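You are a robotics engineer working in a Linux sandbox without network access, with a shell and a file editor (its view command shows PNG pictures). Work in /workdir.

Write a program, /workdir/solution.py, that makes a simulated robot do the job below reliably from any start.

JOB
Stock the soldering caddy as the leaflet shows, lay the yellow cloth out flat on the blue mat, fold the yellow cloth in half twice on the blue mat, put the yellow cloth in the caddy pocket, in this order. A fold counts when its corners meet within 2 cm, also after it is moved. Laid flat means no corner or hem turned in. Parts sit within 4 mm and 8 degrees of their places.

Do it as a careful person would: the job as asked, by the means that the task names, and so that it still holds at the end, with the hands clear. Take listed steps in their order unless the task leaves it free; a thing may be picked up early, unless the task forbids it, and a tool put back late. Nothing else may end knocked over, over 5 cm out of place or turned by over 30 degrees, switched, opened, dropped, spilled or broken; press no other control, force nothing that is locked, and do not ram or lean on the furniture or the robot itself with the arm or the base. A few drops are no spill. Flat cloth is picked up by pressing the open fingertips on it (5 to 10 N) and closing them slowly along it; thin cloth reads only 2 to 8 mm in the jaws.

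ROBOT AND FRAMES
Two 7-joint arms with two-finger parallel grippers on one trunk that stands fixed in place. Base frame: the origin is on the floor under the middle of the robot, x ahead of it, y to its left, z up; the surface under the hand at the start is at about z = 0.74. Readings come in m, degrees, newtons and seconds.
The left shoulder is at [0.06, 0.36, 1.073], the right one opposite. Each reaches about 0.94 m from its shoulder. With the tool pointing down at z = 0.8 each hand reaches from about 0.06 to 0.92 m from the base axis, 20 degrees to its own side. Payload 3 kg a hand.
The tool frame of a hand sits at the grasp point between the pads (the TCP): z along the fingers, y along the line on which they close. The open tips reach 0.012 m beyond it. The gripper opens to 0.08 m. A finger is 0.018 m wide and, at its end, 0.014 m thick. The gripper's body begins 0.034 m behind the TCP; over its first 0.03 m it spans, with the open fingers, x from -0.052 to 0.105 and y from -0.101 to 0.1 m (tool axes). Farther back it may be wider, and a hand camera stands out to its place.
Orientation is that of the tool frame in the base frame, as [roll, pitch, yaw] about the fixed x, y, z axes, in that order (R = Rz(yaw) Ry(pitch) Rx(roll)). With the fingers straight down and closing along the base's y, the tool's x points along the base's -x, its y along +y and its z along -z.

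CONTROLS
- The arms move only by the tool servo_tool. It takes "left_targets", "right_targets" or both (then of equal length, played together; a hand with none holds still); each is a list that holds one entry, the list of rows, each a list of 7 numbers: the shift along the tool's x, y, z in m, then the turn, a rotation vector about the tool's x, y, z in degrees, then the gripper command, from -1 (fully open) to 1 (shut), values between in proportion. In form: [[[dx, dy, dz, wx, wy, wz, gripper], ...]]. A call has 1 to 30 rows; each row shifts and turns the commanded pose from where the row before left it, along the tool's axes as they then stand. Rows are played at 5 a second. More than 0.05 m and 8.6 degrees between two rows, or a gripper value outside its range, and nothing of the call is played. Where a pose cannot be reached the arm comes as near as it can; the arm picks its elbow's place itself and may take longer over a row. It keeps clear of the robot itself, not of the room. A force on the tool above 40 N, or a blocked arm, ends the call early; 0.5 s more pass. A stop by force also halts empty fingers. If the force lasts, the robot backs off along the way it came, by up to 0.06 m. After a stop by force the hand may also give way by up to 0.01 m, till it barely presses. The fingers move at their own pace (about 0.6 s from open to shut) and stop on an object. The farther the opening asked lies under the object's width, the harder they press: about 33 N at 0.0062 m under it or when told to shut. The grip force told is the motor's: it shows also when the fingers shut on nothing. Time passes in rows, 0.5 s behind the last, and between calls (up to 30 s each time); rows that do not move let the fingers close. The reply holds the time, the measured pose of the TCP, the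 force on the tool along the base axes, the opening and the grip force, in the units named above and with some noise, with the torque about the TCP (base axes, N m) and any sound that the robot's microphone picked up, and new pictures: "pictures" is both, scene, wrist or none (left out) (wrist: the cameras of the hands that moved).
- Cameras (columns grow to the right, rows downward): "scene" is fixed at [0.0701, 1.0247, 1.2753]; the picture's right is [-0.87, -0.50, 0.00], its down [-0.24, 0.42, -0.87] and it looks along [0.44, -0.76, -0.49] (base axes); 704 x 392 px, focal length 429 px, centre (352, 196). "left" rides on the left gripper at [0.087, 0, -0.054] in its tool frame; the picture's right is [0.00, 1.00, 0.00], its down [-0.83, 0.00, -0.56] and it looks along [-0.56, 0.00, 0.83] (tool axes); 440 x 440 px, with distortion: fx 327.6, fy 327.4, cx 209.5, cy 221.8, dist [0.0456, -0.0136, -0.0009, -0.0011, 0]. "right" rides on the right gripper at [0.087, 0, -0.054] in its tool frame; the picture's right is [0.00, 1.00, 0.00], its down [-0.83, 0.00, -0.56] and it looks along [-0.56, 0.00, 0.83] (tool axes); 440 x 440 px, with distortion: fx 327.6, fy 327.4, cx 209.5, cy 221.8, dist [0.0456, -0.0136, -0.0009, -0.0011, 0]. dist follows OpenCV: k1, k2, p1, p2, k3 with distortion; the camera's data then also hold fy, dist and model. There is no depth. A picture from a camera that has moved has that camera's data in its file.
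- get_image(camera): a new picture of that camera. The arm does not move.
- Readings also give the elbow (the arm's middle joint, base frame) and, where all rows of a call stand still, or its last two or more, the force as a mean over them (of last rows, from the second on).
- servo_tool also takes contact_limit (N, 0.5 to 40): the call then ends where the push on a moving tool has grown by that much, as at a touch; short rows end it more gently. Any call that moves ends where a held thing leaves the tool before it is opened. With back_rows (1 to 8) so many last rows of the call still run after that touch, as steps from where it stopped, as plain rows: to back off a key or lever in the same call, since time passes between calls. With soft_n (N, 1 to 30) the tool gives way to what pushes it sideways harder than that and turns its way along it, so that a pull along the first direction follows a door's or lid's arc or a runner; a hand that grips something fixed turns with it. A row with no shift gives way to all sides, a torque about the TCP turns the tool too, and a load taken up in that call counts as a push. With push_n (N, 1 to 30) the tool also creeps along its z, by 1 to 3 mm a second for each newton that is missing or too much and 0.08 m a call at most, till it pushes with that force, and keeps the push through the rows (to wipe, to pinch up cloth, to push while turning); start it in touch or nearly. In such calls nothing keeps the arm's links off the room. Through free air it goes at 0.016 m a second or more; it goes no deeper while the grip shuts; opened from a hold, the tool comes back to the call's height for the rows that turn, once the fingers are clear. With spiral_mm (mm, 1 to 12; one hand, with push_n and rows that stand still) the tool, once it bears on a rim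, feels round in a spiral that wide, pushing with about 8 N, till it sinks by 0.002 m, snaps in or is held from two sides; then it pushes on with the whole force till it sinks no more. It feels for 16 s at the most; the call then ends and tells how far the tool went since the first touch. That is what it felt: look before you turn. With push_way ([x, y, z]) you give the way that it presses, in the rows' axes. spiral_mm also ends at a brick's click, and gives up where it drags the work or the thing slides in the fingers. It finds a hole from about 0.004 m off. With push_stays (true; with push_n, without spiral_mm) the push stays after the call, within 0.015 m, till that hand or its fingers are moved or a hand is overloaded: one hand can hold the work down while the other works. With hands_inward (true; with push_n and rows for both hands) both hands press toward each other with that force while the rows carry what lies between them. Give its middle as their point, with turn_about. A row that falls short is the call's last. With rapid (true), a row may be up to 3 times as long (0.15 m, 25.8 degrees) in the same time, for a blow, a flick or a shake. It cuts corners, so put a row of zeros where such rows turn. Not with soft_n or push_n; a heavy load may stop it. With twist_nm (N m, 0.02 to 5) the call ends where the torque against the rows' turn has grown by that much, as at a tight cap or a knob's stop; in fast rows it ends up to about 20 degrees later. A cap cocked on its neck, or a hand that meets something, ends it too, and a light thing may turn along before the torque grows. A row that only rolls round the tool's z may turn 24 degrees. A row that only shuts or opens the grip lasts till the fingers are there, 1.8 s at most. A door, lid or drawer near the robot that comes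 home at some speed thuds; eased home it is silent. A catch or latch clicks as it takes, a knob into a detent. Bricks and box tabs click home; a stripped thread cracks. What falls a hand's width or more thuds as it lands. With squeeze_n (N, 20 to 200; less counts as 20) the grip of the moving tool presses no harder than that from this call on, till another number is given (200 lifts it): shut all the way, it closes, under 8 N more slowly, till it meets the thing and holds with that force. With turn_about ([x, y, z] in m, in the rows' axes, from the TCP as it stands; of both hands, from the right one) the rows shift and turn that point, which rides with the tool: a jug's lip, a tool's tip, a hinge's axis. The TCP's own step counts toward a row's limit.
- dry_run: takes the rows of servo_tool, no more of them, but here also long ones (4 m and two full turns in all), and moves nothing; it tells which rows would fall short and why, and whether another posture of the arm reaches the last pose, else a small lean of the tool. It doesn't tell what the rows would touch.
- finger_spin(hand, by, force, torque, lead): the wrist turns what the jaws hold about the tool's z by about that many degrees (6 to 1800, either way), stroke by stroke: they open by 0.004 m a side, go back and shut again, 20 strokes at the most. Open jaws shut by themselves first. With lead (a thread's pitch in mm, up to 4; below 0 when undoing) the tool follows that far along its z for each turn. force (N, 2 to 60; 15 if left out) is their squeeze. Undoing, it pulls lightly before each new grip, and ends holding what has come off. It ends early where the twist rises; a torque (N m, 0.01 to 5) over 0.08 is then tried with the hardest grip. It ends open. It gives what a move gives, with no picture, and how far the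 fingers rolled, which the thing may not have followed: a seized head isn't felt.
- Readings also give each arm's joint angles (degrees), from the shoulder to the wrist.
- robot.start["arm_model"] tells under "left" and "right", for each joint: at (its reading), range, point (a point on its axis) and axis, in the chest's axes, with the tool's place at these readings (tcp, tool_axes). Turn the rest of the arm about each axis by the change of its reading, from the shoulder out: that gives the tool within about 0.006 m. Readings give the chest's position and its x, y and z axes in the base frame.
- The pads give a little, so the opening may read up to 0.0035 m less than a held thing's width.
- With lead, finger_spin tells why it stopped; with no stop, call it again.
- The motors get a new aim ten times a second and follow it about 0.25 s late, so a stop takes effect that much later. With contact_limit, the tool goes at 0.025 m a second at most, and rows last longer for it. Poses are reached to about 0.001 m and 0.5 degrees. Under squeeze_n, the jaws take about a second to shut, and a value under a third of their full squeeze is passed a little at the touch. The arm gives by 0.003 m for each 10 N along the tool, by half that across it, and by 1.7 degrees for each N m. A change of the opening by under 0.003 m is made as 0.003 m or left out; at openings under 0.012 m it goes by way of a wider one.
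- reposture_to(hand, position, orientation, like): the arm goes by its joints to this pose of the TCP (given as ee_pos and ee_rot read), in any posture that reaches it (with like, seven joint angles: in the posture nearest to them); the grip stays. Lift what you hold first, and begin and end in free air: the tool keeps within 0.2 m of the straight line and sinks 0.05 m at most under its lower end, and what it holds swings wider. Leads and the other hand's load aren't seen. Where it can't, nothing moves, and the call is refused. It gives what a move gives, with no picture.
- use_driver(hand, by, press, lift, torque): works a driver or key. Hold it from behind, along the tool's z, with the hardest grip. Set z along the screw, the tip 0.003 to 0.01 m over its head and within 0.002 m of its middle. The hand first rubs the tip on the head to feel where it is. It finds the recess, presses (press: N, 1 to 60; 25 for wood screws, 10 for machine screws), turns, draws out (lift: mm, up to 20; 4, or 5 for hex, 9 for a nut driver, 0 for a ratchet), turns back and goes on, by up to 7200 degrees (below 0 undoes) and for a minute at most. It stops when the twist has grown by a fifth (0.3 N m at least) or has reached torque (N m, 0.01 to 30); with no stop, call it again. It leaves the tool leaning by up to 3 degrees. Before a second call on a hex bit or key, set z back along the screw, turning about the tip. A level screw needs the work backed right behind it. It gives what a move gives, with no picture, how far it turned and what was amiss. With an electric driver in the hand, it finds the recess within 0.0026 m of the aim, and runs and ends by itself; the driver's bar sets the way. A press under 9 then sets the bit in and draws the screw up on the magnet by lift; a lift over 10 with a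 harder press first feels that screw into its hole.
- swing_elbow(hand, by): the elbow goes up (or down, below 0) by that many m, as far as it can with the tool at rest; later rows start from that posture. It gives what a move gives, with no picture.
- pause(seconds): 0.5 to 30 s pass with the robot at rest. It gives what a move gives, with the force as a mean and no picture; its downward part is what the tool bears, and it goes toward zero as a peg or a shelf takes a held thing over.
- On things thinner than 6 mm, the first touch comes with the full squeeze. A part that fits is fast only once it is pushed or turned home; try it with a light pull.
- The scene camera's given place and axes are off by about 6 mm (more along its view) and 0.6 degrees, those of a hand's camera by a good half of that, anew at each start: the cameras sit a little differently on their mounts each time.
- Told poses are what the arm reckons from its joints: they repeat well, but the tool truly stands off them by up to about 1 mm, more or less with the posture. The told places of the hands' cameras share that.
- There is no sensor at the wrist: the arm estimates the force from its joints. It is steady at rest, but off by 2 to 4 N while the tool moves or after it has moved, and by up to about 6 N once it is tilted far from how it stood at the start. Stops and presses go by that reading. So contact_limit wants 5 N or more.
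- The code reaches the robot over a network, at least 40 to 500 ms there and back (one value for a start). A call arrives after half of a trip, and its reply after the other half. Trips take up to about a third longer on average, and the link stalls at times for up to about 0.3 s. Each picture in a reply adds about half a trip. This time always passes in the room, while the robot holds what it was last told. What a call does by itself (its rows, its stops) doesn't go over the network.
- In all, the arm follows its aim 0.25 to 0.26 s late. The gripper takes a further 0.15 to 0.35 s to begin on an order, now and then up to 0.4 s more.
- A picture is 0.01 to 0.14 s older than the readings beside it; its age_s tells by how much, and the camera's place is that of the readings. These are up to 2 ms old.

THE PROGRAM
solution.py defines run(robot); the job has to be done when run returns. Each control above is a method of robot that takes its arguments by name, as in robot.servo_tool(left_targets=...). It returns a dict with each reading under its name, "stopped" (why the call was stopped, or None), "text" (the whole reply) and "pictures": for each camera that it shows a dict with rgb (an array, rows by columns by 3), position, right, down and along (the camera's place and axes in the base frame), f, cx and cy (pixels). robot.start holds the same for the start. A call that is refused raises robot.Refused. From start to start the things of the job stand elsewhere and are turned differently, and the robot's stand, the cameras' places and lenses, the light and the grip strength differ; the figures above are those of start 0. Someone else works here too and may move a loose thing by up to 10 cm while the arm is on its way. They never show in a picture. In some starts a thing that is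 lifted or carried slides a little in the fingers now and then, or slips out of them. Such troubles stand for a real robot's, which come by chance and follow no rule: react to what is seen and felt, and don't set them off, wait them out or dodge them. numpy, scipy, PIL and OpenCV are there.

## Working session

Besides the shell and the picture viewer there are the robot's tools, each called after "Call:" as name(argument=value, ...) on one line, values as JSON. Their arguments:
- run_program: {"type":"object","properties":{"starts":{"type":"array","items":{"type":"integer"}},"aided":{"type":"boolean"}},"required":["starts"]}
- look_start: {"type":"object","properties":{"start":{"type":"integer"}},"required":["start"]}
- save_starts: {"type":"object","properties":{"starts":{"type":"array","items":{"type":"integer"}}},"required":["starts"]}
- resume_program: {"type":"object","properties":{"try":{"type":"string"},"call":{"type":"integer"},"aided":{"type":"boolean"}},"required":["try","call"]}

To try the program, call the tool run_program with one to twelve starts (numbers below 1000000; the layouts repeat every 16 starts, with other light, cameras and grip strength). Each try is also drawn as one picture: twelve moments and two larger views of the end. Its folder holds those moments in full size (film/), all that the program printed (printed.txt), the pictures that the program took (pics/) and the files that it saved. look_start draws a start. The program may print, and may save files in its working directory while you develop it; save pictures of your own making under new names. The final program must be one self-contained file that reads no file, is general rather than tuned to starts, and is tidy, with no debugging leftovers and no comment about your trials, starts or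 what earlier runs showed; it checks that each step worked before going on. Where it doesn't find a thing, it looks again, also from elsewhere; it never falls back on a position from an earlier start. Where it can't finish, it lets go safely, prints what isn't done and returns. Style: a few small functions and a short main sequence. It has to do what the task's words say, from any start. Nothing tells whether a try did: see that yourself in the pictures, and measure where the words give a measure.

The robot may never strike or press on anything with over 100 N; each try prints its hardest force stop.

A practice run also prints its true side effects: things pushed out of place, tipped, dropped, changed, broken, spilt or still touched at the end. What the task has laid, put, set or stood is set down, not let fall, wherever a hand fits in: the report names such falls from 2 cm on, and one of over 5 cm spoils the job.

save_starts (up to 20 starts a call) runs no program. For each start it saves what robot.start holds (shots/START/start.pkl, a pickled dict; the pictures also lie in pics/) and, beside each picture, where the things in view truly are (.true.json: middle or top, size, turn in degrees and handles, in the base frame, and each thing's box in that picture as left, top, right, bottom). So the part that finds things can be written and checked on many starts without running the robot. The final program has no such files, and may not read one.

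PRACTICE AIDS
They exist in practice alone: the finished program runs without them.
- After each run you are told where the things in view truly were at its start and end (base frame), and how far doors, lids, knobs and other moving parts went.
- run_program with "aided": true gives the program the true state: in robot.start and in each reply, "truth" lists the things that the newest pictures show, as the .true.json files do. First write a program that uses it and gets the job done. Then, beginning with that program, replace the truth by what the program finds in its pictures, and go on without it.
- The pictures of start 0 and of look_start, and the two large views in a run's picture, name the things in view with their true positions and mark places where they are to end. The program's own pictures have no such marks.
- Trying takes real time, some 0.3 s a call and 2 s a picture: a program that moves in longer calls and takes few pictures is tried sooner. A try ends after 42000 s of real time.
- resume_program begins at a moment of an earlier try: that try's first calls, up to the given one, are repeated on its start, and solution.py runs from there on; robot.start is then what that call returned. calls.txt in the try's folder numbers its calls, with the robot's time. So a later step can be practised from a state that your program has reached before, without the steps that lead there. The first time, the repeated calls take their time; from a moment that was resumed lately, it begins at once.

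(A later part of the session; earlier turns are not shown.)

```bash
cd /workdir && for d in runs/021_start0 runs/021_start19 runs/021_start36; do echo == $d; cat $d/log.txt | cut -c1-200 | head -70; done
```

```text
== runs/021_start0
FOLLOW 0 FLIP True True
state [[0.636, -0.247, 0.742], [0.602, -0.327, 0.741], [0.504, -0.332, 0.741], [0.467, -0.223, 0.741]] open 0.32 top 0.791 
  place [0.19, -0.2025] 12.0 0.0076
  flat? 0.3189 [0.1845, 0.1766, 0.0729, 0.1708] [0.0066, 0.0028, 0.0, 0.0016] [0.0372, 0.0195, 0.0088, 0.0302]
  sweep right [0.6268, -0.2346]
pinched stretch [0.1] t 19.3 real 85 | r [0.614, -0.2489, 0.7572] F [-3.1, -1.9, 6.2] w 0.0039
let go flipped False way [-0.98  0.17] t 25.9 real 141 | r [0.4758, -0.2106, 0.7668] F [-1.6, 0.2, 2.2] w 0.004
state [[0.458, -0.213, 0.761], [0.551, -0.28, 0.741], [0.69, -0.254, 0.741], [0.635, -0.203, 0.741]] open 0.33 top 0.779 
  flat? 0.3246 [0.0555, 0.2728, 0.0865, 0.2214] [0.0023, 0.0013, 0.0034, 0.0] [0.0104, 0.0587, 0.0193, 0.0212]
  plan 0.2494 False right [[0.5017, -0.1626], [0.7072, -0.2804]]
  SHORT 40.8 {'left': [0.007, 0.075, 0.116, -0.008, 0.125, -18.213]}
  SHORT 42.0 {'left': [0.002, 0.023, 0.034, 0.281, 0.075, -5.508]}
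  SHORT 42.8 {'left': [0.002, 0.024, 0.034, 0.281, 0.075, -5.508]}
  PINCH FAILED
  unwind left [-66.6, 37.4, 98.8, 124.3, -40.7, 68.3, -8.0] [23.5, -3.0, -0.8, 126.9, -0.5, 56.0, -36.8]
state [[0.458, -0.213, 0.761], [0.551, -0.28, 0.741], [0.69, -0.254, 0.741], [0.635, -0.203, 0.741]] open 0.33 top 0.779 
  flat? 0.3246 [0.0588, 0.2742, 0.086, 0.2186] [0.0024, 0.0022, 0.0041, 0.0] [0.01, 0.0598, 0.0175, 0.0218]
  plan -0.1578 False right [[0.5022, -0.162], [0.707, -0.2808]]
  SHORT 62.4 {'left': [0.005, 0.069, 0.113, 0.404, 0.119, -17.018]}
  SHORT 63.5 {'left': [0.001, 0.018, 0.029, 0.016, 0.264, -4.209]}
  SHORT 64.3 {'left': [0.001, 0.018, 0.03, -0.08, 0.237, -4.309]}
  PINCH FAILED
  unwind left [-66.8, 36.5, 98.4, 124.3, -39.4, 67.5, -8.8] [23.4, -2.8, -0.8, 126.8, -0.1, 56.1, -37.2]
state [[0.458, -0.213, 0.761], [0.551, -0.28, 0.741], [0.69, -0.254, 0.741], [0.635, -0.203, 0.741]] open 0.33 top 0.779 
  flat? 0.3246 [0.0594, 0.2729, 0.0873, 0.2174] [0.0023, 0.0022, 0.0033, 0.0] [0.0112, 0.0584, 0.0192, 0.0215]
  plan -0.1732 False right [[0.4998, -0.1637], [0.7065, -0.282]]
  SHORT 84.8 {'left': [0.003, 0.025, 0.093, 0.064, 0.122, -5.897]}
  SHORT 85.6 {'left': [0.003, 0.023, 0.086, 0.069, 0.106, -5.397]}
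  SHORT 86.3 {'left': [0.003, 0.023, 0.086, 0.069, 0.106, -5.397]}
  PINCH FAILED
state [[0.458, -0.213, 0.761], [0.551, -0.28, 0.741], [0.69, -0.254, 0.741], [0.635, -0.203, 0.741]] open 0.33 top 0.779 
  flat? 0.3246 [0.0595, 0.2716, 0.087, 0.2176] [0.0027, 0.0007, 0.0037, 0.0] [0.0109, 0.0582, 0.0206, 0.0217]
  plan -0.1673 False right [[0.5021, -0.1623], [0.7077, -0.2798]]
  SHORT 101.7 {'left': [0.007, 0.074, 0.113, 0.514, -0.065, -17.403]}
  SHORT 102.8 {'left': [0.002, 0.02, 0.032, 0.233, 0.241, -4.695]}
  SHORT 103.6 {'left': [0.002, 0.02, 0.032, 0.233, 0.241, -4.695]}
  PINCH FAILED
  unwind left [-65.5, 41.5, 98.9, 123.9, -44.4, 70.3, -5.7] [20.4, -3.0, 2.1, 127.0, 0.4, 55.4, -37.8]
state [[0.458, -0.213, 0.761], [0.551, -0.28, 0.741], [0.69, -0.254, 0.741], [0.635, -0.203, 0.741]] open 0.33 top 0.779 
  flat? 0.3249 [0.0667, 0.2721, 0.0876, 0.2162] [0.0027, 0.0009, 0.0038, 0.006] [0.0117, 0.0576, 0.0208, 0.0226]
  plan -0.1701 False right [[0.5022, -0.1625], [0.7072, -0.2806]]
  SHORT 124.2 {'left': [0.007, 0.072, 0.113, 0.409, 0.024, -17.291]}
  SHORT 125.3 {'left': [0.002, 0.021, 0.032, 0.344, -0.134, -4.989]}
  SHORT 126.1 {'left': [0.002, 0.021, 0.031, 0.248, -0.163, -4.989]}
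  PINCH FAILED
state [[0.458, -0.213, 0.761], [0.551, -0.28, 0.741], [0.69, -0.254, 0.741], [0.635, -0.203, 0.741]] open 0.33 top 0.779 
  flat? 0.3245 [0.0591, 0.2749, 0.087, 0.2184] [0.0022, 0.0034, 0.0041, 0.0] [0.0115, 0.059, 0.0164, 0.0215]
  plan -0.166 False right [[0.4974, -0.165], [0.7061, -0.2826]]
  SHORT 140.7 {'left': [0.002, 0.023, 0.092, -0.343, 0.106, -5.274]}
  SHORT 141.4 {'left': [0.002, 0.022, 0.084, -0.169, 0.232, -4.772]}
  SHORT 142.2 {'left': [0.002, 0.022, 0.083, -0.169, 0.232, -4.772]}
  PINCH FAILED
state [[0.458, -0.213, 0.761], [0.551, -0.28, 0.741], [0.69, -0.254, 0.741], [0.635, -0.203, 0.741]] open 0.33 top 0.779 
  flat? 0.3245 [0.0578, 0.2724, 0.0871, 0.2191] [0.0024, 0.0014, 0.0035, 0.0] [0.0106, 0.0588, 0.0184, 0.021]
  plan -0.1954 False right [[0.5, -0.1636], [0.7077, -0.2788]]
  SHORT 158.7 {'left': [0.002, 0.025, 0.092, 0.325, -0.119, -6.006]}
  SHORT 159.5 {'left': [0.002, 0.021, 0.078, 0.0, -0.03, -4.903]}
  SHORT 160.3 {'left': [0.002, 0.021, 0.078, 0.0, -0.03, -4.903]}
  PINCH FAILED
NOT FLAT
== runs/021_start19
FOLLOW 1 FLIP False False
state [[0.544, -0.235, 0.741], [0.485, -0.3, 0.741], [0.408, -0.291, 0.741], [0.458, -0.149, 0.76]] open 0.22 top 0.817 
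  place [0.19, -0.215] 8.0 0.0178
  flat? 0.1913 [0.1841, 0.0615, 0.1362, 0.1207] [0.0066, 0.004, 0.0, 0.0147] [0.0103, 0.006, 0.047, 0.0136]
  sweep left [0.5366, -0.2279]
pinched stretch [0.28] t 18.6 real 85 | l [0.502, -0.2343, 0.7582] F [1.5, 1.9, 6.8] w 0.0069
  STOP 20.0 stopped in row 4 (left hand): the held thing left the tool; the commanded pose is now the measured one
let go flipped False way [-0.98  0.17] t 23.6 real 110 | l [0.3754, -0.2097, 0.7663] F [0.2, 1.5, -0.6] w 0.0
state [[0.531, -0.217, 0.741], [0.485, -0.302, 0.741], [0.385, -0.3, 0.741], [0.387, -0.142, 0.741]] open 0.3 top 0.792 
  flat? 0.2818 [0.148, 0.1666, 0.0985, 0.1666] [0.003, 0.012, 0.0, 0.0027] [0.0061, 0.038, 0.0272, 0.0272]
  sweep left [0.3923, -0.1489]
pinched stretch [0.15] t 47.3 real 220 | l [0.401, -0.1845, 0.7555] F [0.0, 3.4, 5.8] w 0.0046
let go flipped False way [-0.98  0.17] t 54.6 real 303 | l [0.3769, -0.2091, 0.7652] F [0.0, -0.3, -0.5] w 0.0037
state [[0.53, -0.193, 0.744], [0.667, -0.241, 0.741], [0.539, -0.268, 0.741], [0.374, -0.203, 0.743]] open 0.39 top 0.776 
  flat? 0.3726 [0.0858, 0.3262, 0.0643, 0.2922] [0.0142, 0.0051, 0.0, 0.0008] [0.0052, 0.0135, 0.0062, 0.0791]
  plan -0.6107 False left [[0.3566, -0.2015], [0.5444, -0.3162]]
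  sweep left [0.6693, -0.1819]
pinched stretch [0.34] t 77.7 real 431 | l [0.6466, -0.2091, 0.7561] F [0.3, 3.1, 5.7] w 0.0032
  SHORT 81.7 {'left': [-0.001, -0.002, -0.005, 0.466, 0.276, -0.157]}
let go flipped False way [-0.98  0.17] t 85.4 real 491 | l [0.3764, -0.2111, 0.7657] F [0.6, 1.2, -0.5] w 0.003
state [[0.59, -0.226, 0.747], [0.376, -0.261, 0.742], [0.506, -0.284, 0.778], [0.566, -0.185, 0.758]] open 0.37 top 0.799 
  flat? 0.3594 [0.0679, 0.2835, 0.0716, 0.24] [0.002, 0.0058, 0.0004, 0.0011] [0.0041, 0.0453, 0.0116, 0.0526]
  plan -0.3497 False right [[0.5581, -0.1154], [0.3605, -0.183]]
pinched stretch [ 0.22 -0.12] t 113.3 real 617 | l [0.5507, -0.1505, 0.756] F [-1.9, 4.4, 7.1] w 0.003 | r [0.3785, -0.2142, 0.7539] F [-4.1, 1.5, 12.6] w 0.0064
laid t 123.1 real 708 | l [0.4263, -0.2322, 0.8125] F [0.8, 0.7, 0.2] w 0.003 | r [0.4417, -0.4156, 0.8027] F [-0.3, -0.4, -0.4] w 0.0028
let go flipped False way [-0.99 -0.14] t 123.9 real 717 | l [0.4224, -0.2331, 0.8077] F [0.0, 1.5, -0.7] w 0.003 | r [0.4325, -0.4166, 0.7924] F [0.4, 0.1, 1.0] w 0.0028
  unwind left [78.8, -27.5, -48.2, 141.9, -23.8, 59.8, -13.4] [27.7, -18.4, 0.4, 143.1, -0.5, 55.4, -31.7]
state [[0.487, -0.177, 0.744], [0.476, -0.431, 0.748], [0.586, -0.373, 0.741], [0.496, -0.186, 0.748]] open 0.46 top 0.782 
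  flat? 0.4363 [0.2789, 0.1001, 0.2216, 0.2014] [0.0042, 0.0055, 0.0043, 0.0022] [0.0163, 0.0036, 0.0129, 0.0124]
  plan 1.3149 True right [[0.4021, -0.1718], [0.5785, -0.3565]]
pinched stretch [0.17 0.04] t 159.2 real 827 | l [0.4017, -0.208, 0.7558] F [-0.8, 6.9, 6.7] w 0.0083 | r [0.5447, -0.3682, 0.7535] F [1.3, -0.3, 2.7] w 0.0039
laid t 168.5 real 891 | l [0.3918, -0.1907, 0.7879] F [1.1, 1.5, 0.5] w 0.0044 | r [0.4233, -0.4201, 0.7868] F [0.7, 0.5, 0.8] w 0.003
let go flipped True way [-0.99 -0.14] t 169.5 real 899 | l [0.372, -0.1944, 0.7594] F [1.4, 0.0, 1.6] w 0.0044 | r [0.4052, -0.424, 0.7585] F [0.2, -0.7, 0.5] w 0.003
  unwind right [105.5, 61.1, -122.1, 125.1, 42.5, 104.5, -31.2] [11.1, -21.8, -0.1, 129.3, 1.3, 82.7, 10.6]
state [[0.449, -0.208, 0.756], [0.516, -0.378, 0.741], [0.378, -0.451, 0.75], [0.453, -0.19, 0.747]] open 0.33 top 0.786 
  flat? 0.3082 [0.2743, 0.1183, 0.1733, 0.171] [0.0, 0.0032, 0.0007, 0.008] [0.0307, 0.0043, 0.0447, 0.0182]
  plan -0.2207 False right [[0.4158, -0.1866], [0.5305, -0.3061]]
  SHORT 194.2 {'left': [0.001, 0.018, 0.087, 0.469, -0.062, -2.06]}
  SHORT 195.0 {'left': [0.001, 0.018, 0.085, 0.434, -0.156, -2.061]}
  SHORT 195.8 {'left': [0.001, 0.018, 0.086, 0.434, -0.156, -2.061]}
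  PINCH FAILED
  unwind left [-0.1, -20.6, 26.9, 142.9, 11.1, 56.2, -40.9] [25.4, -18.4, 2.3, 143.2, 0.9, 55.2, -32.9]
state [[0.449, -0.208, 0.756], [0.516, -0.378, 0.741], [0.378, -0.451, 0.75], [0.453, -0.19, 0.747]] open 0.33 top 0.786 
  flat? 0.308 [0.273, 0.1182, 0.1776, 0.1654] [0.0, 0.0033, 0.0011, 0.0078] [0.0306, 0.0046, 0.0426, 0.0176]
  plan -0.4981 False right [[0.3602, -0.1806], [0.531, -0.3061]]
  sweep left [0.3407, -0.1807]
  STOP 218.9 stopped in row 14 (left hand): the held thing left the tool; the commanded pose is now the measured one
pinched stretch [0.15] t 220.3 real 1049 | l [0.3656, -0.2056, 0.7596] F [1.0, -0.5, 2.0] w 0.0041
let go flipped False way [-0.98  0.17] t 226.6 real 1108 | l [0.3746, -0.2116, 0.7685] F [2.2, 0.4, 1.7] w 0.0041
state [[0.442, -0.154, 0.742], [0.509, -0.265, 0.741], [0.598, -0.303, 0.745], [0.416, -0.18, 0.746]] open 0.28 top 0.78 
  flat? 0.258 [0.1459, 0.1143, 0.2308, 0.188] [0.0046, 0.0087, 0.0135, 0.0] [0.0101, 0.0077, 0.0259, 0.0258]
  sweep right [0.5908, -0.3014]
pinched stretch [0.05] t 245.6 real 1190 | r [0.5548, -0.303, 0.754] F [-1.2, -2.1, 6.2] w 0.0032
  SHORT 249.0 {'right': [-0.001, 0.0, -0.003, 0.214, 0.064, 0.2]}
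let go flipped False way [-0.98  0.17] t 252.7 real 1237 | r [0.3748, -0.21, 0.766] F [-0.7, 0.8, 0.8] w 0.0025
NOT FLAT
== runs/021_start36
FOLLOW 0.5 FLIP True True
state [[0.527, -0.11, 0.743], [0.511, -0.207, 0.741], [0.411, -0.234, 0.741], [0.356, -0.118, 0.751]] open 0.32 top 0.79 
  place [0.215, -0.24] 0.0 0.0088
  flat? 0.3154 [0.1809, 0.1678, 0.1996, 0.1032] [0.0124, 0.0026, 0.0016, 0.005] [0.0144, 0.029, 0.0328, 0.0062]
  plan -0.2135 False right [[0.522, -0.1211], [0.4707, -0.2721]]
pinched stretch [ 0.18 -0.08] t 21.4 real 96 | l [0.496, -0.119, 0.7548] F [0.4, 0.2, 5.3] w 0.0101 | r [0.4454, -0.2644, 0.7563] F [-2.9, 1.0, 3.4] w 0.0042
laid t 30.5 real 195 | l [0.3827, -0.2282, 0.7872] F [-0.1, 0.9, 0.5] w 0.0036 | r [0.3817, -0.3844, 0.787] F [-2.3, -0.4, -1.4] w 0.0025
let go flipped True way [-1. -0.] t 31.6 real 212 | l [0.3615, -0.2292, 0.7601] F [1.3, 0.9, 1.9] w 0.0036 | r [0.3631, -0.3823, 0.761] F [0.5, 1.0, 4.3] w 0.0025
  STOP 37.7 stopped in row 1 (left hand): the arm was blocked (arm near the other arm); the commanded pose is now the measured one
  unwind right [107.4, 77.6, -127.1, 128.9, 49.4, 117.5, -33.8] [19.6, -28.5, -0.5, 135.0, 3.3, 83.4, 18.8]
state [[0.313, -0.215, 0.748], [0.451, -0.314, 0.753], [0.29, -0.455, 0.762], [0.518, -0.317, 0.752]] open 0.4 top 0.788 
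  flat? 0.3856 [0.2423, 0.0984, 0.1801, 0.1924] [0.0019, 0.0005, 0.0, 0.0] [0.043, 0.0054, 0.0693, 0.0125]
  plan 0.421 False right [[0.3339, -0.2189], [0.5082, -0.3032]]
  SHORT 57.3 {'left': [0.009, 0.065, 0.104, 0.228, 0.269, -9.809]}
  SHORT 58.6 {'left': [0.01, 0.064, 0.103, 0.225, 0.272, -9.909]}
  SHORT 59.4 {'left': [0.01, 0.064, 0.103, 0.225, 0.272, -9.909]}
  PINCH FAILED
state [[0.313, -0.215, 0.748], [0.451, -0.314, 0.753], [0.29, -0.455, 0.762], [0.518, -0.317, 0.752]] open 0.4 top 0.788 
  flat? 0.3858 [0.2438, 0.0976, 0.1779, 0.1968] [0.002, 0.0005, 0.0, 0.0016] [0.0435, 0.0067, 0.0659, 0.0112]
  plan 0.2047 False right [[0.3329, -0.2186], [0.5118, -0.3075]]
  SHORT 78.3 {'left': [0.009, 0.063, 0.102, 0.023, -0.081, -9.37]}
  SHORT 80.4 {'left': [0.008, 0.063, 0.103, 0.023, -0.081, -9.37]}
  SHORT 81.2 {'left': [0.008, 0.063, 0.103, 0.023, -0.081, -9.37]}
  PINCH FAILED
state [[0.313, -0.215, 0.748], [0.451, -0.314, 0.753], [0.29, -0.455, 0.762], [0.518, -0.317, 0.752]] open 0.4 top 0.788 
  flat? 0.3856 [0.2422, 0.097, 0.1785, 0.1962] [0.0023, 0.0002, 0.0, 0.0] [0.0427, 0.006, 0.0668, 0.0118]
  plan 0.2545 False right [[0.33, -0.2187], [0.5108, -0.3063]]
  SHORT 99.0 {'left': [0.008, 0.065, 0.105, 0.15, 0.108, -9.51]}
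  SHORT 100.3 {'left': [0.008, 0.065, 0.105, 0.15, 0.108, -9.51]}
  SHORT 101.1 {'left': [0.008, 0.065, 0.105, 0.15, 0.108, -9.51]}
  PINCH FAILED
state [[0.313, -0.215, 0.748], [0.451, -0.314, 0.753], [0.29, -0.455, 0.762], [0.518, -0.317, 0.752]] open 0.4 top 0.788 
  flat? 0.3856 [0.2419, 0.0963, 0.1759, 0.2037] [0.0027, 0.0008, 0.0, 0.0] [0.0442, 0.0064, 0.0624, 0.0104]
  plan 0.2538 False right [[0.331, -0.2189], [0.5113, -0.3069]]
  SHORT 119.0 {'left': [0.007, 0.064, 0.103, 0.158, 0.342, -9.497]}
  SHORT 120.3 {'left': [0.007, 0.064, 0.102, 0.059, 0.349, -9.498]}
  SHORT 121.1 {'left': [0.007, 0.064, 0.102, 0.059, 0.349, -9.498]}
  PINCH FAILED
state [[0.313, -0.215, 0.748], [0.451, -0.314, 0.753], [0.29, -0.455, 0.762], [0.518, -0.317, 0.752]] open 0.4 top 0.788 
  flat? 0.3859 [0.2411, 0.0965, 0.1778, 0.1997] [0.0021, 0.0005, 0.0, 0.0] [0.0441, 0.0071, 0.0646, 0.0107]
  plan 0.2461 False right [[0.3371, -0.2183], [0.5101, -0.3051]]
  SHORT 138.9 {'left': [0.007, 0.065, 0.103, 0.408, 0.297, -10.239]}
  SHORT 140.2 {'left': [0.008, 0.065, 0.103, 0.405, 0.299, -10.339]}
  SHORT 141.3 {'left': [0.008, 0.065, 0.103, 0.405, 0.299, -10.339]}
  PINCH FAILED
state [[0.313, -0.215, 0.748], [0.451, -0.314, 0.753], [0.29, -0.455, 0.762], [0.518, -0.317, 0.752]] open 0.4 top 0.788 
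  flat? 0.3861 [0.245, 0.0953, 0.1793, 0.1956] [0.0021, 0.0004, 0.0, 0.0023] [0.0437, 0.0069, 0.0678, 0.0117]
  plan 0.2815 False right [[0.3365, -0.2182], [0.511, -0.3058]]
  SHORT 160.9 {'left': [0.007, 0.068, 0.104, 0.133, 0.35, -10.405]}
  SHORT 162.2 {'left': [0.008, 0.065, 0.101, 0.133, 0.35, -10.405]}
  SHORT 163.1 {'left': [0.008, 0.065, 0.101, 0.133, 0.35, -10.405]}
  PINCH FAILED
state [[0.313, -0.215, 0.748], [0.451, -0.314, 0.753], [0.29, -0.455, 0.762], [0.518, -0.317, 0.752]] open 0.4 top 0.788 
  flat? 0.3858 [0.2435, 0.094, 0.1795, 0.1941] [0.0024, 0.0009, 0.0, 0.0013] [0.0432, 0.0074, 0.0676, 0.012]
  plan 0.2807 False right [[0.3377, -0.2184], [0.5119, -0.3071]]
  SHORT 180.6 {'left': [0.007, 0.066, 0.102, 0.537, 0.331, -10.218]}
  SHORT 181.9 {'left': [0.007, 0.066, 0.102, 0.423, 0.244, -10.82]}
  SHORT 182.8 {'left': [0.007, 0.066, 0.102, 0.423, 0.244, -10.82]}
  PINCH FAILED
NOT FLAT
```

```bash
cd /workdir && cat src/a_core.py src/b_view.py src/c_bench.py
```

```text
import itertools

import cv2
import numpy as np
from scipy import ndimage
from scipy.optimize import least_squares
from scipy.spatial.transform import Rotation

HANDS = ("left", "right")
SHOULDER = {"left": np.array([0.06, 0.36, 1.073]), "right": np.array([0.06, -0.36, 1.073])}
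LENS = np.array([0.087, 0.0, -0.054])
UP = np.array([0.0, 0.0, 1.0])
DOWN = np.diag([-1.0, 1.0, -1.0])
MAT = 0.74


# ---------------------------------------------------------------- geometry

def unit(v):
    return np.asarray(v, float) / max(np.linalg.norm(v), 1e-12)


def norm(v):
    return np.linalg.norm(v, axis=-1)


def turn(axis, degrees):
    return Rotation.from_rotvec(unit(axis) * degrees, degrees=True).as_matrix()


def heading(v):
    return np.degrees(np.arctan2(v[1], v[0]))


def toward(degrees):
    return np.array([np.cos(np.radians(degrees)), np.sin(np.radians(degrees))])


def across(v):
    """The level vector a quarter turn to the left of v."""
    return np.array([-v[1], v[0]])


def nearest(angle, to, period=360):
    return to + (angle - to + period / 2) % period - period / 2


def above(xy, height):
    return np.array([xy[0], xy[1], MAT + height])


def tool(yaw=0.0, pitch=0.0):
    """Fingers down and turned by yaw; a pitch above 0 swings the tips to the camera's side."""
    return turn(UP, yaw) @ turn([0, 1, 0], pitch) @ DOWN


def leaned(R, way, degrees):
    """R with the fingertips swung toward a level direction."""
    return turn([way[1], -way[0], 0], degrees) @ R


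def easy_yaw(hand, p):
    """The yaw at which the last wrist joint is in the middle of its range."""
    return heading(p[:2] - SHOULDER[hand][:2]) + (-45 if hand == "left" else 45)


def reach_left(hand, p, R=DOWN):
    """How far inside the arm's reach a pose lies (below 0: outside)."""
    wrist = p - 0.21 * R[:, 2] - SHOULDER[hand]
    return min(0.718 - np.hypot(norm(wrist[:2]) - 0.088, wrist[2]), norm(wrist[:2]) - 0.305)


def in_reach(hand, p, R):
    """The pose, leaned as little as the arm needs to get there."""
    out = unit(p[:2] - SHOULDER[hand][:2])
    tries = [leaned(R, out, lean) for lean in sorted(range(-30, 42, 2), key=abs)]
    return p, next((S for S in tries if reach_left(hand, p, S) > 0.004), R)


# ---------------------------------------------------------------- moving

def split(hand, p, R):
    """A pose as place, lean and yaw, in which straight paths stay clear of the wrist's limits."""
    axis = np.cross(-UP, R[:, 2])
    lean = unit(axis) * np.degrees(np.arctan2(norm(axis), -R[2, 2]))
    flat = Rotation.from_rotvec(-lean, degrees=True).as_matrix() @ R @ DOWN
    return np.r_[p, lean[:2], nearest(heading(flat[:, 0]), easy_yaw(hand, p))]


def join(a):
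    return a[:3], Rotation.from_rotvec([a[3], a[4], 0], degrees=True).as_matrix() @ tool(a[5])


class Rig:
    """The robot, moved by poses in the base frame."""

    def __init__(self, robot):
        self.robot, self.now = robot, robot.start
        self.opening = {hand: min(self.width(hand), 0.08) for hand in HANDS}
        self.mount = {hand: np.zeros(6) for hand in HANDS}

    def pose(self, hand):
        angles = self.now[hand + "_ee_rot"]
        return np.array(self.now[hand + "_ee_pos"]), Rotation.from_euler("xyz", angles, degrees=True).as_matrix()

    def width(self, hand):
        return self.now[hand + "_grip_width"]

    def view(self, hand):
        reply = self.robot.get_image(camera=hand)
        note_truth(reply)  #DEV
        return View(reply["pictures"][hand], self.mount[hand])

    def rows(self, hand, track):
        (p, R), rows = self.pose(hand), []
        for q, S, opening in track:
            spin = Rotation.from_matrix(R.T @ S).as_rotvec(degrees=True)
            rows.append([float(v) for v in (*R.T @ (q - p), *spin, np.clip(1 - opening / 0.04, -1, 1))])
            p, R = q, S
        return [rows]

    def play(self, tracks, **options):
        """Plays one (place, axes, opening) per row and hand; tells why it was stopped, if it was."""
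        rows = {hand + "_targets": self.rows(hand, track) for hand, track in tracks.items()}
        self.now = self.robot.servo_tool(**rows, **options)
        self.opening.update({hand: track[-1][2] for hand, track in tracks.items()})
        if self.now["stopped"]: log("  STOP", self.now["t"], self.now["stopped"][:150])  #DEV
        return self.now["stopped"]

    def tracks(self, ways, speed):
        """Rows through each hand's goals (place, axes or None[, opening]), the hands keeping step."""
        at = {h: np.r_[split(h, *self.pose(h)), self.opening[h]] for h in ways}
        tracks = {h: [] for h in ways}
        for goals in zip(*ways.values()):
            to = {h: np.r_[np.r_[g[0], at[h][3:6]] if g[1] is None else split(h, *g[:2]), g[2] if g[2:] else at[h][6]]
                  for h, g in zip(ways, goals)}
            steps = max(max(norm((to[h] - at[h])[:3]) * 5 / speed, norm((to[h] - at[h])[3:6]) / 7, 1) for h in ways)
            for s, h in itertools.product(np.linspace(0, 1, int(np.ceil(steps)) + 1)[1:], ways):
                a = at[h] + s * (to[h] - at[h])
                tracks[h].append((*join(a), a[6]))
            at = to
        return tracks

    def move(self, ways, speed=0.2, **options):
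        """Moves through the goals; tells why it was stopped, if it was."""
        ways = {hand: list(goals) for hand, goals in ways.items()}
        tracks = self.tracks(ways, speed)
        while any(tracks.values()):
            if self.play({h: track[:30] for h, track in tracks.items()}, **options):
                return self.now["stopped"]
            tracks = {h: track[30:] for h, track in tracks.items()}
            if any(tracks.values()) and not all(self.is_at(h, *tracks[h][0][:2], 0.0499, 8.5) for h in tracks):
                back = self.tracks({h: [track[0]] for h, track in tracks.items()}, speed)
                tracks = {h: back[h] + tracks[h][1:] for h in tracks}
                log("  LAG", self.now["t"], len(back[next(iter(back))]))  #DEV

    def is_at(self, hand, p, R, gap=0.003, degrees=1.5):
        q, S = self.pose(hand)
        return norm(q - p) < gap and np.degrees(Rotation.from_matrix(S.T @ R).magnitude()) < degrees

    def go(self, ways, speed=0.24):
        """Moves through free air and makes up for what fell short; tells whether the hands got there."""
        ends = {h: [track[-1]] for h, track in self.tracks(ways, speed).items()}
        for attempt in range(3):
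            if self.move(ends if attempt else ways, speed):
                return False
            if all(self.is_at(h, *ends[h][0][:2]) for h in ends):
                return True
            log("  SHORT", self.now["t"], {h: np.round(split(h, *self.pose(h)) - split(h, *ends[h][0][:2]), 3).tolist() for h in ends})  #DEV
        return False

    def can_reach(self, ways):
        """Whether the arms get through the goals, each other and their own limits counted."""
        tracks = {h: track[(len(track) - 1) % 4::4] for h, track in self.tracks(ways, 0.24).items()}
        try:
            text = self.robot.dry_run(**{h + "_targets": self.rows(h, track[-30:]) for h, track in tracks.items()})["text"]
        except self.robot.Refused as why:
            log("  REFUSED", why)  #DEV
            return False
        if "every row is in reach" not in text: log("  dry", text[:400].replace("\n", " "))  #DEV
        return "every row is in reach" in text

    def unwind(self, hand):
        """Brings an elbow that has swung aside back up; the hand must be in free air."""
        angles, (p, R) = self.now[hand + "_joint angles"], self.pose(hand)
        if abs(angles[2]) < 25 and abs(angles[4]) < 25:
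            return
        side, out = 1 if hand == "right" else -1, heading(p[:2] - SHOULDER[hand][:2])
        like = [side * out, 0, 0, 120, 0, 60, side * (out - split(hand, p, R)[5])]
        try:
            self.now = self.robot.reposture_to(hand=hand, position=self.now[hand + "_ee_pos"], orientation=self.now[hand + "_ee_rot"],
                                               like=[float(a) for a in like])
            log("  unwind", hand, angles, self.now[hand + "_joint angles"])  #DEV
        except self.robot.Refused as why:
            log("  unwind refused", why)  #DEV
            pass

    def lift(self, hands, height):
        """Takes the hands straight up to at least this height over the mat."""
        self.move({h: [(np.maximum(self.pose(h)[0], [-9, -9, MAT + height]), None)] for h in hands})


# ---------------------------------------------------------------- seeing

class View:
    """A hand camera's picture; mount corrects the camera's told place (shift and turn, in its own axes)."""

    def __init__(self, shot, mount):
        self.rgb, self.shot = shot["rgb"], shot
        told = np.c_[shot["right"], shot["down"], shot["along"]]
        self.R = (Rotation.from_matrix(told) * Rotation.from_rotvec(mount[3:])).as_matrix()
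        self.at = shot["position"] + told @ mount[:3]
        self.K = np.array([[shot["f"], 0, shot["cx"]], [0, shot.get("fy", shot["f"]), shot["cy"]], [0, 0, 1]])
        self.dist = np.array(shot.get("dist", np.zeros(5)), float)

    def pixels(self, points):
        c = (points - self.at) @ self.R
        x, y = (np.clip(c[..., i] / np.maximum(c[..., 2], 1e-6), -1.5, 1.5) for i in (0, 1))
        k1, k2, p1, p2, _ = self.dist
        r2 = x * x + y * y
        gain = 1 + r2 * (k1 + k2 * r2)
        u = x * gain + 2 * p1 * x * y + p2 * (r2 + 2 * x * x)
        v = y * gain + p1 * (r2 + 2 * y * y) + 2 * p2 * x * y
        return np.stack([u * self.K[0, 0] + self.K[0, 2], v * self.K[1, 1] + self.K[1, 2]], -1)

    def rays(self, pixels):
        flat = cv2.undistortPoints(np.array(pixels, float).reshape(-1, 1, 2), self.K, self.dist)[:, 0]
        return np.c_[flat, np.ones(len(flat))] @ self.R.T

    def on_level(self, pixels, z):
        rays = self.rays(pixels)
        return self.at + rays * ((z - self.at[2]) / rays[:, 2:])


def camera_at(place, yaw=0.0, pitch=34.0):
    """The tool pose that puts the hand's camera at a place; at the usual pitch it looks straight down."""
    R = tool(yaw, pitch)
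    return place - R @ LENS, R


def channels(view):
    return cv2.GaussianBlur(view.rgb.astype(np.float32), (0, 0), 0.7).transpose(2, 0, 1)


def yellow(view):
    r, g, b = channels(view)
    return (np.minimum(r, g) - b > 0.35 * r + 4) & (g > 0.62 * r) & (r > 0.9 * g)


def blue(view):
    r, g, b = channels(view)
    return (b > 1.15 * r + 3) & (g > r)


# ---------------------------------------------------------------- the bench

class Bench:
    """Where things stand. corner: the mat's near edge in line with the board's right end."""

    def __init__(self, board):
        self.corner = board + [-0.185, -0.25]
        self.pocket = board + [0.0, -0.129]
        self.obstacles = np.zeros((0, 2))

    def note_obstacles(self, view):
        """Notes what stands on the mat behind the free strip."""
        grid = self.corner + np.mgrid[0.345:0.5:0.005, -0.3:0.1:0.005].reshape(2, -1).T
        free = cv2.morphologyEx((blue(view) | yellow(view)).astype(np.uint8), cv2.MORPH_CLOSE, np.ones((5, 5)))
        u, v = view.pixels(np.c_[grid, np.full(len(grid), MAT)]).T
        self.obstacles = grid[ndimage.map_coordinates(free, [v, u], order=0, cval=1) == 0]

    def room_for_hand(self, p, R):
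        if not len(self.obstacles):
            return 0.1
        x, y = ((self.obstacles - p[:2]) @ R[:2, :2]).T
        boxes = ((0, 0.028, 0.102), (0.038, 0.09, 0.02))
        return min(np.maximum(abs(x - middle) - a, abs(y) - b).min() for middle, a, b in boxes) + 0.008

    def room_for_finger(self, xy):
        x, y = xy - self.corner
        return min(x + 0.008, max(-y - 0.006, 0.04 - x, x - 0.33))

    def room_for_cloth(self, corners):
        x, y = (corners - self.corner).T
        return min(x.min() - 0.005, -y.max() - 0.02, y.min() + 0.405, 0.4 - x.max())
```

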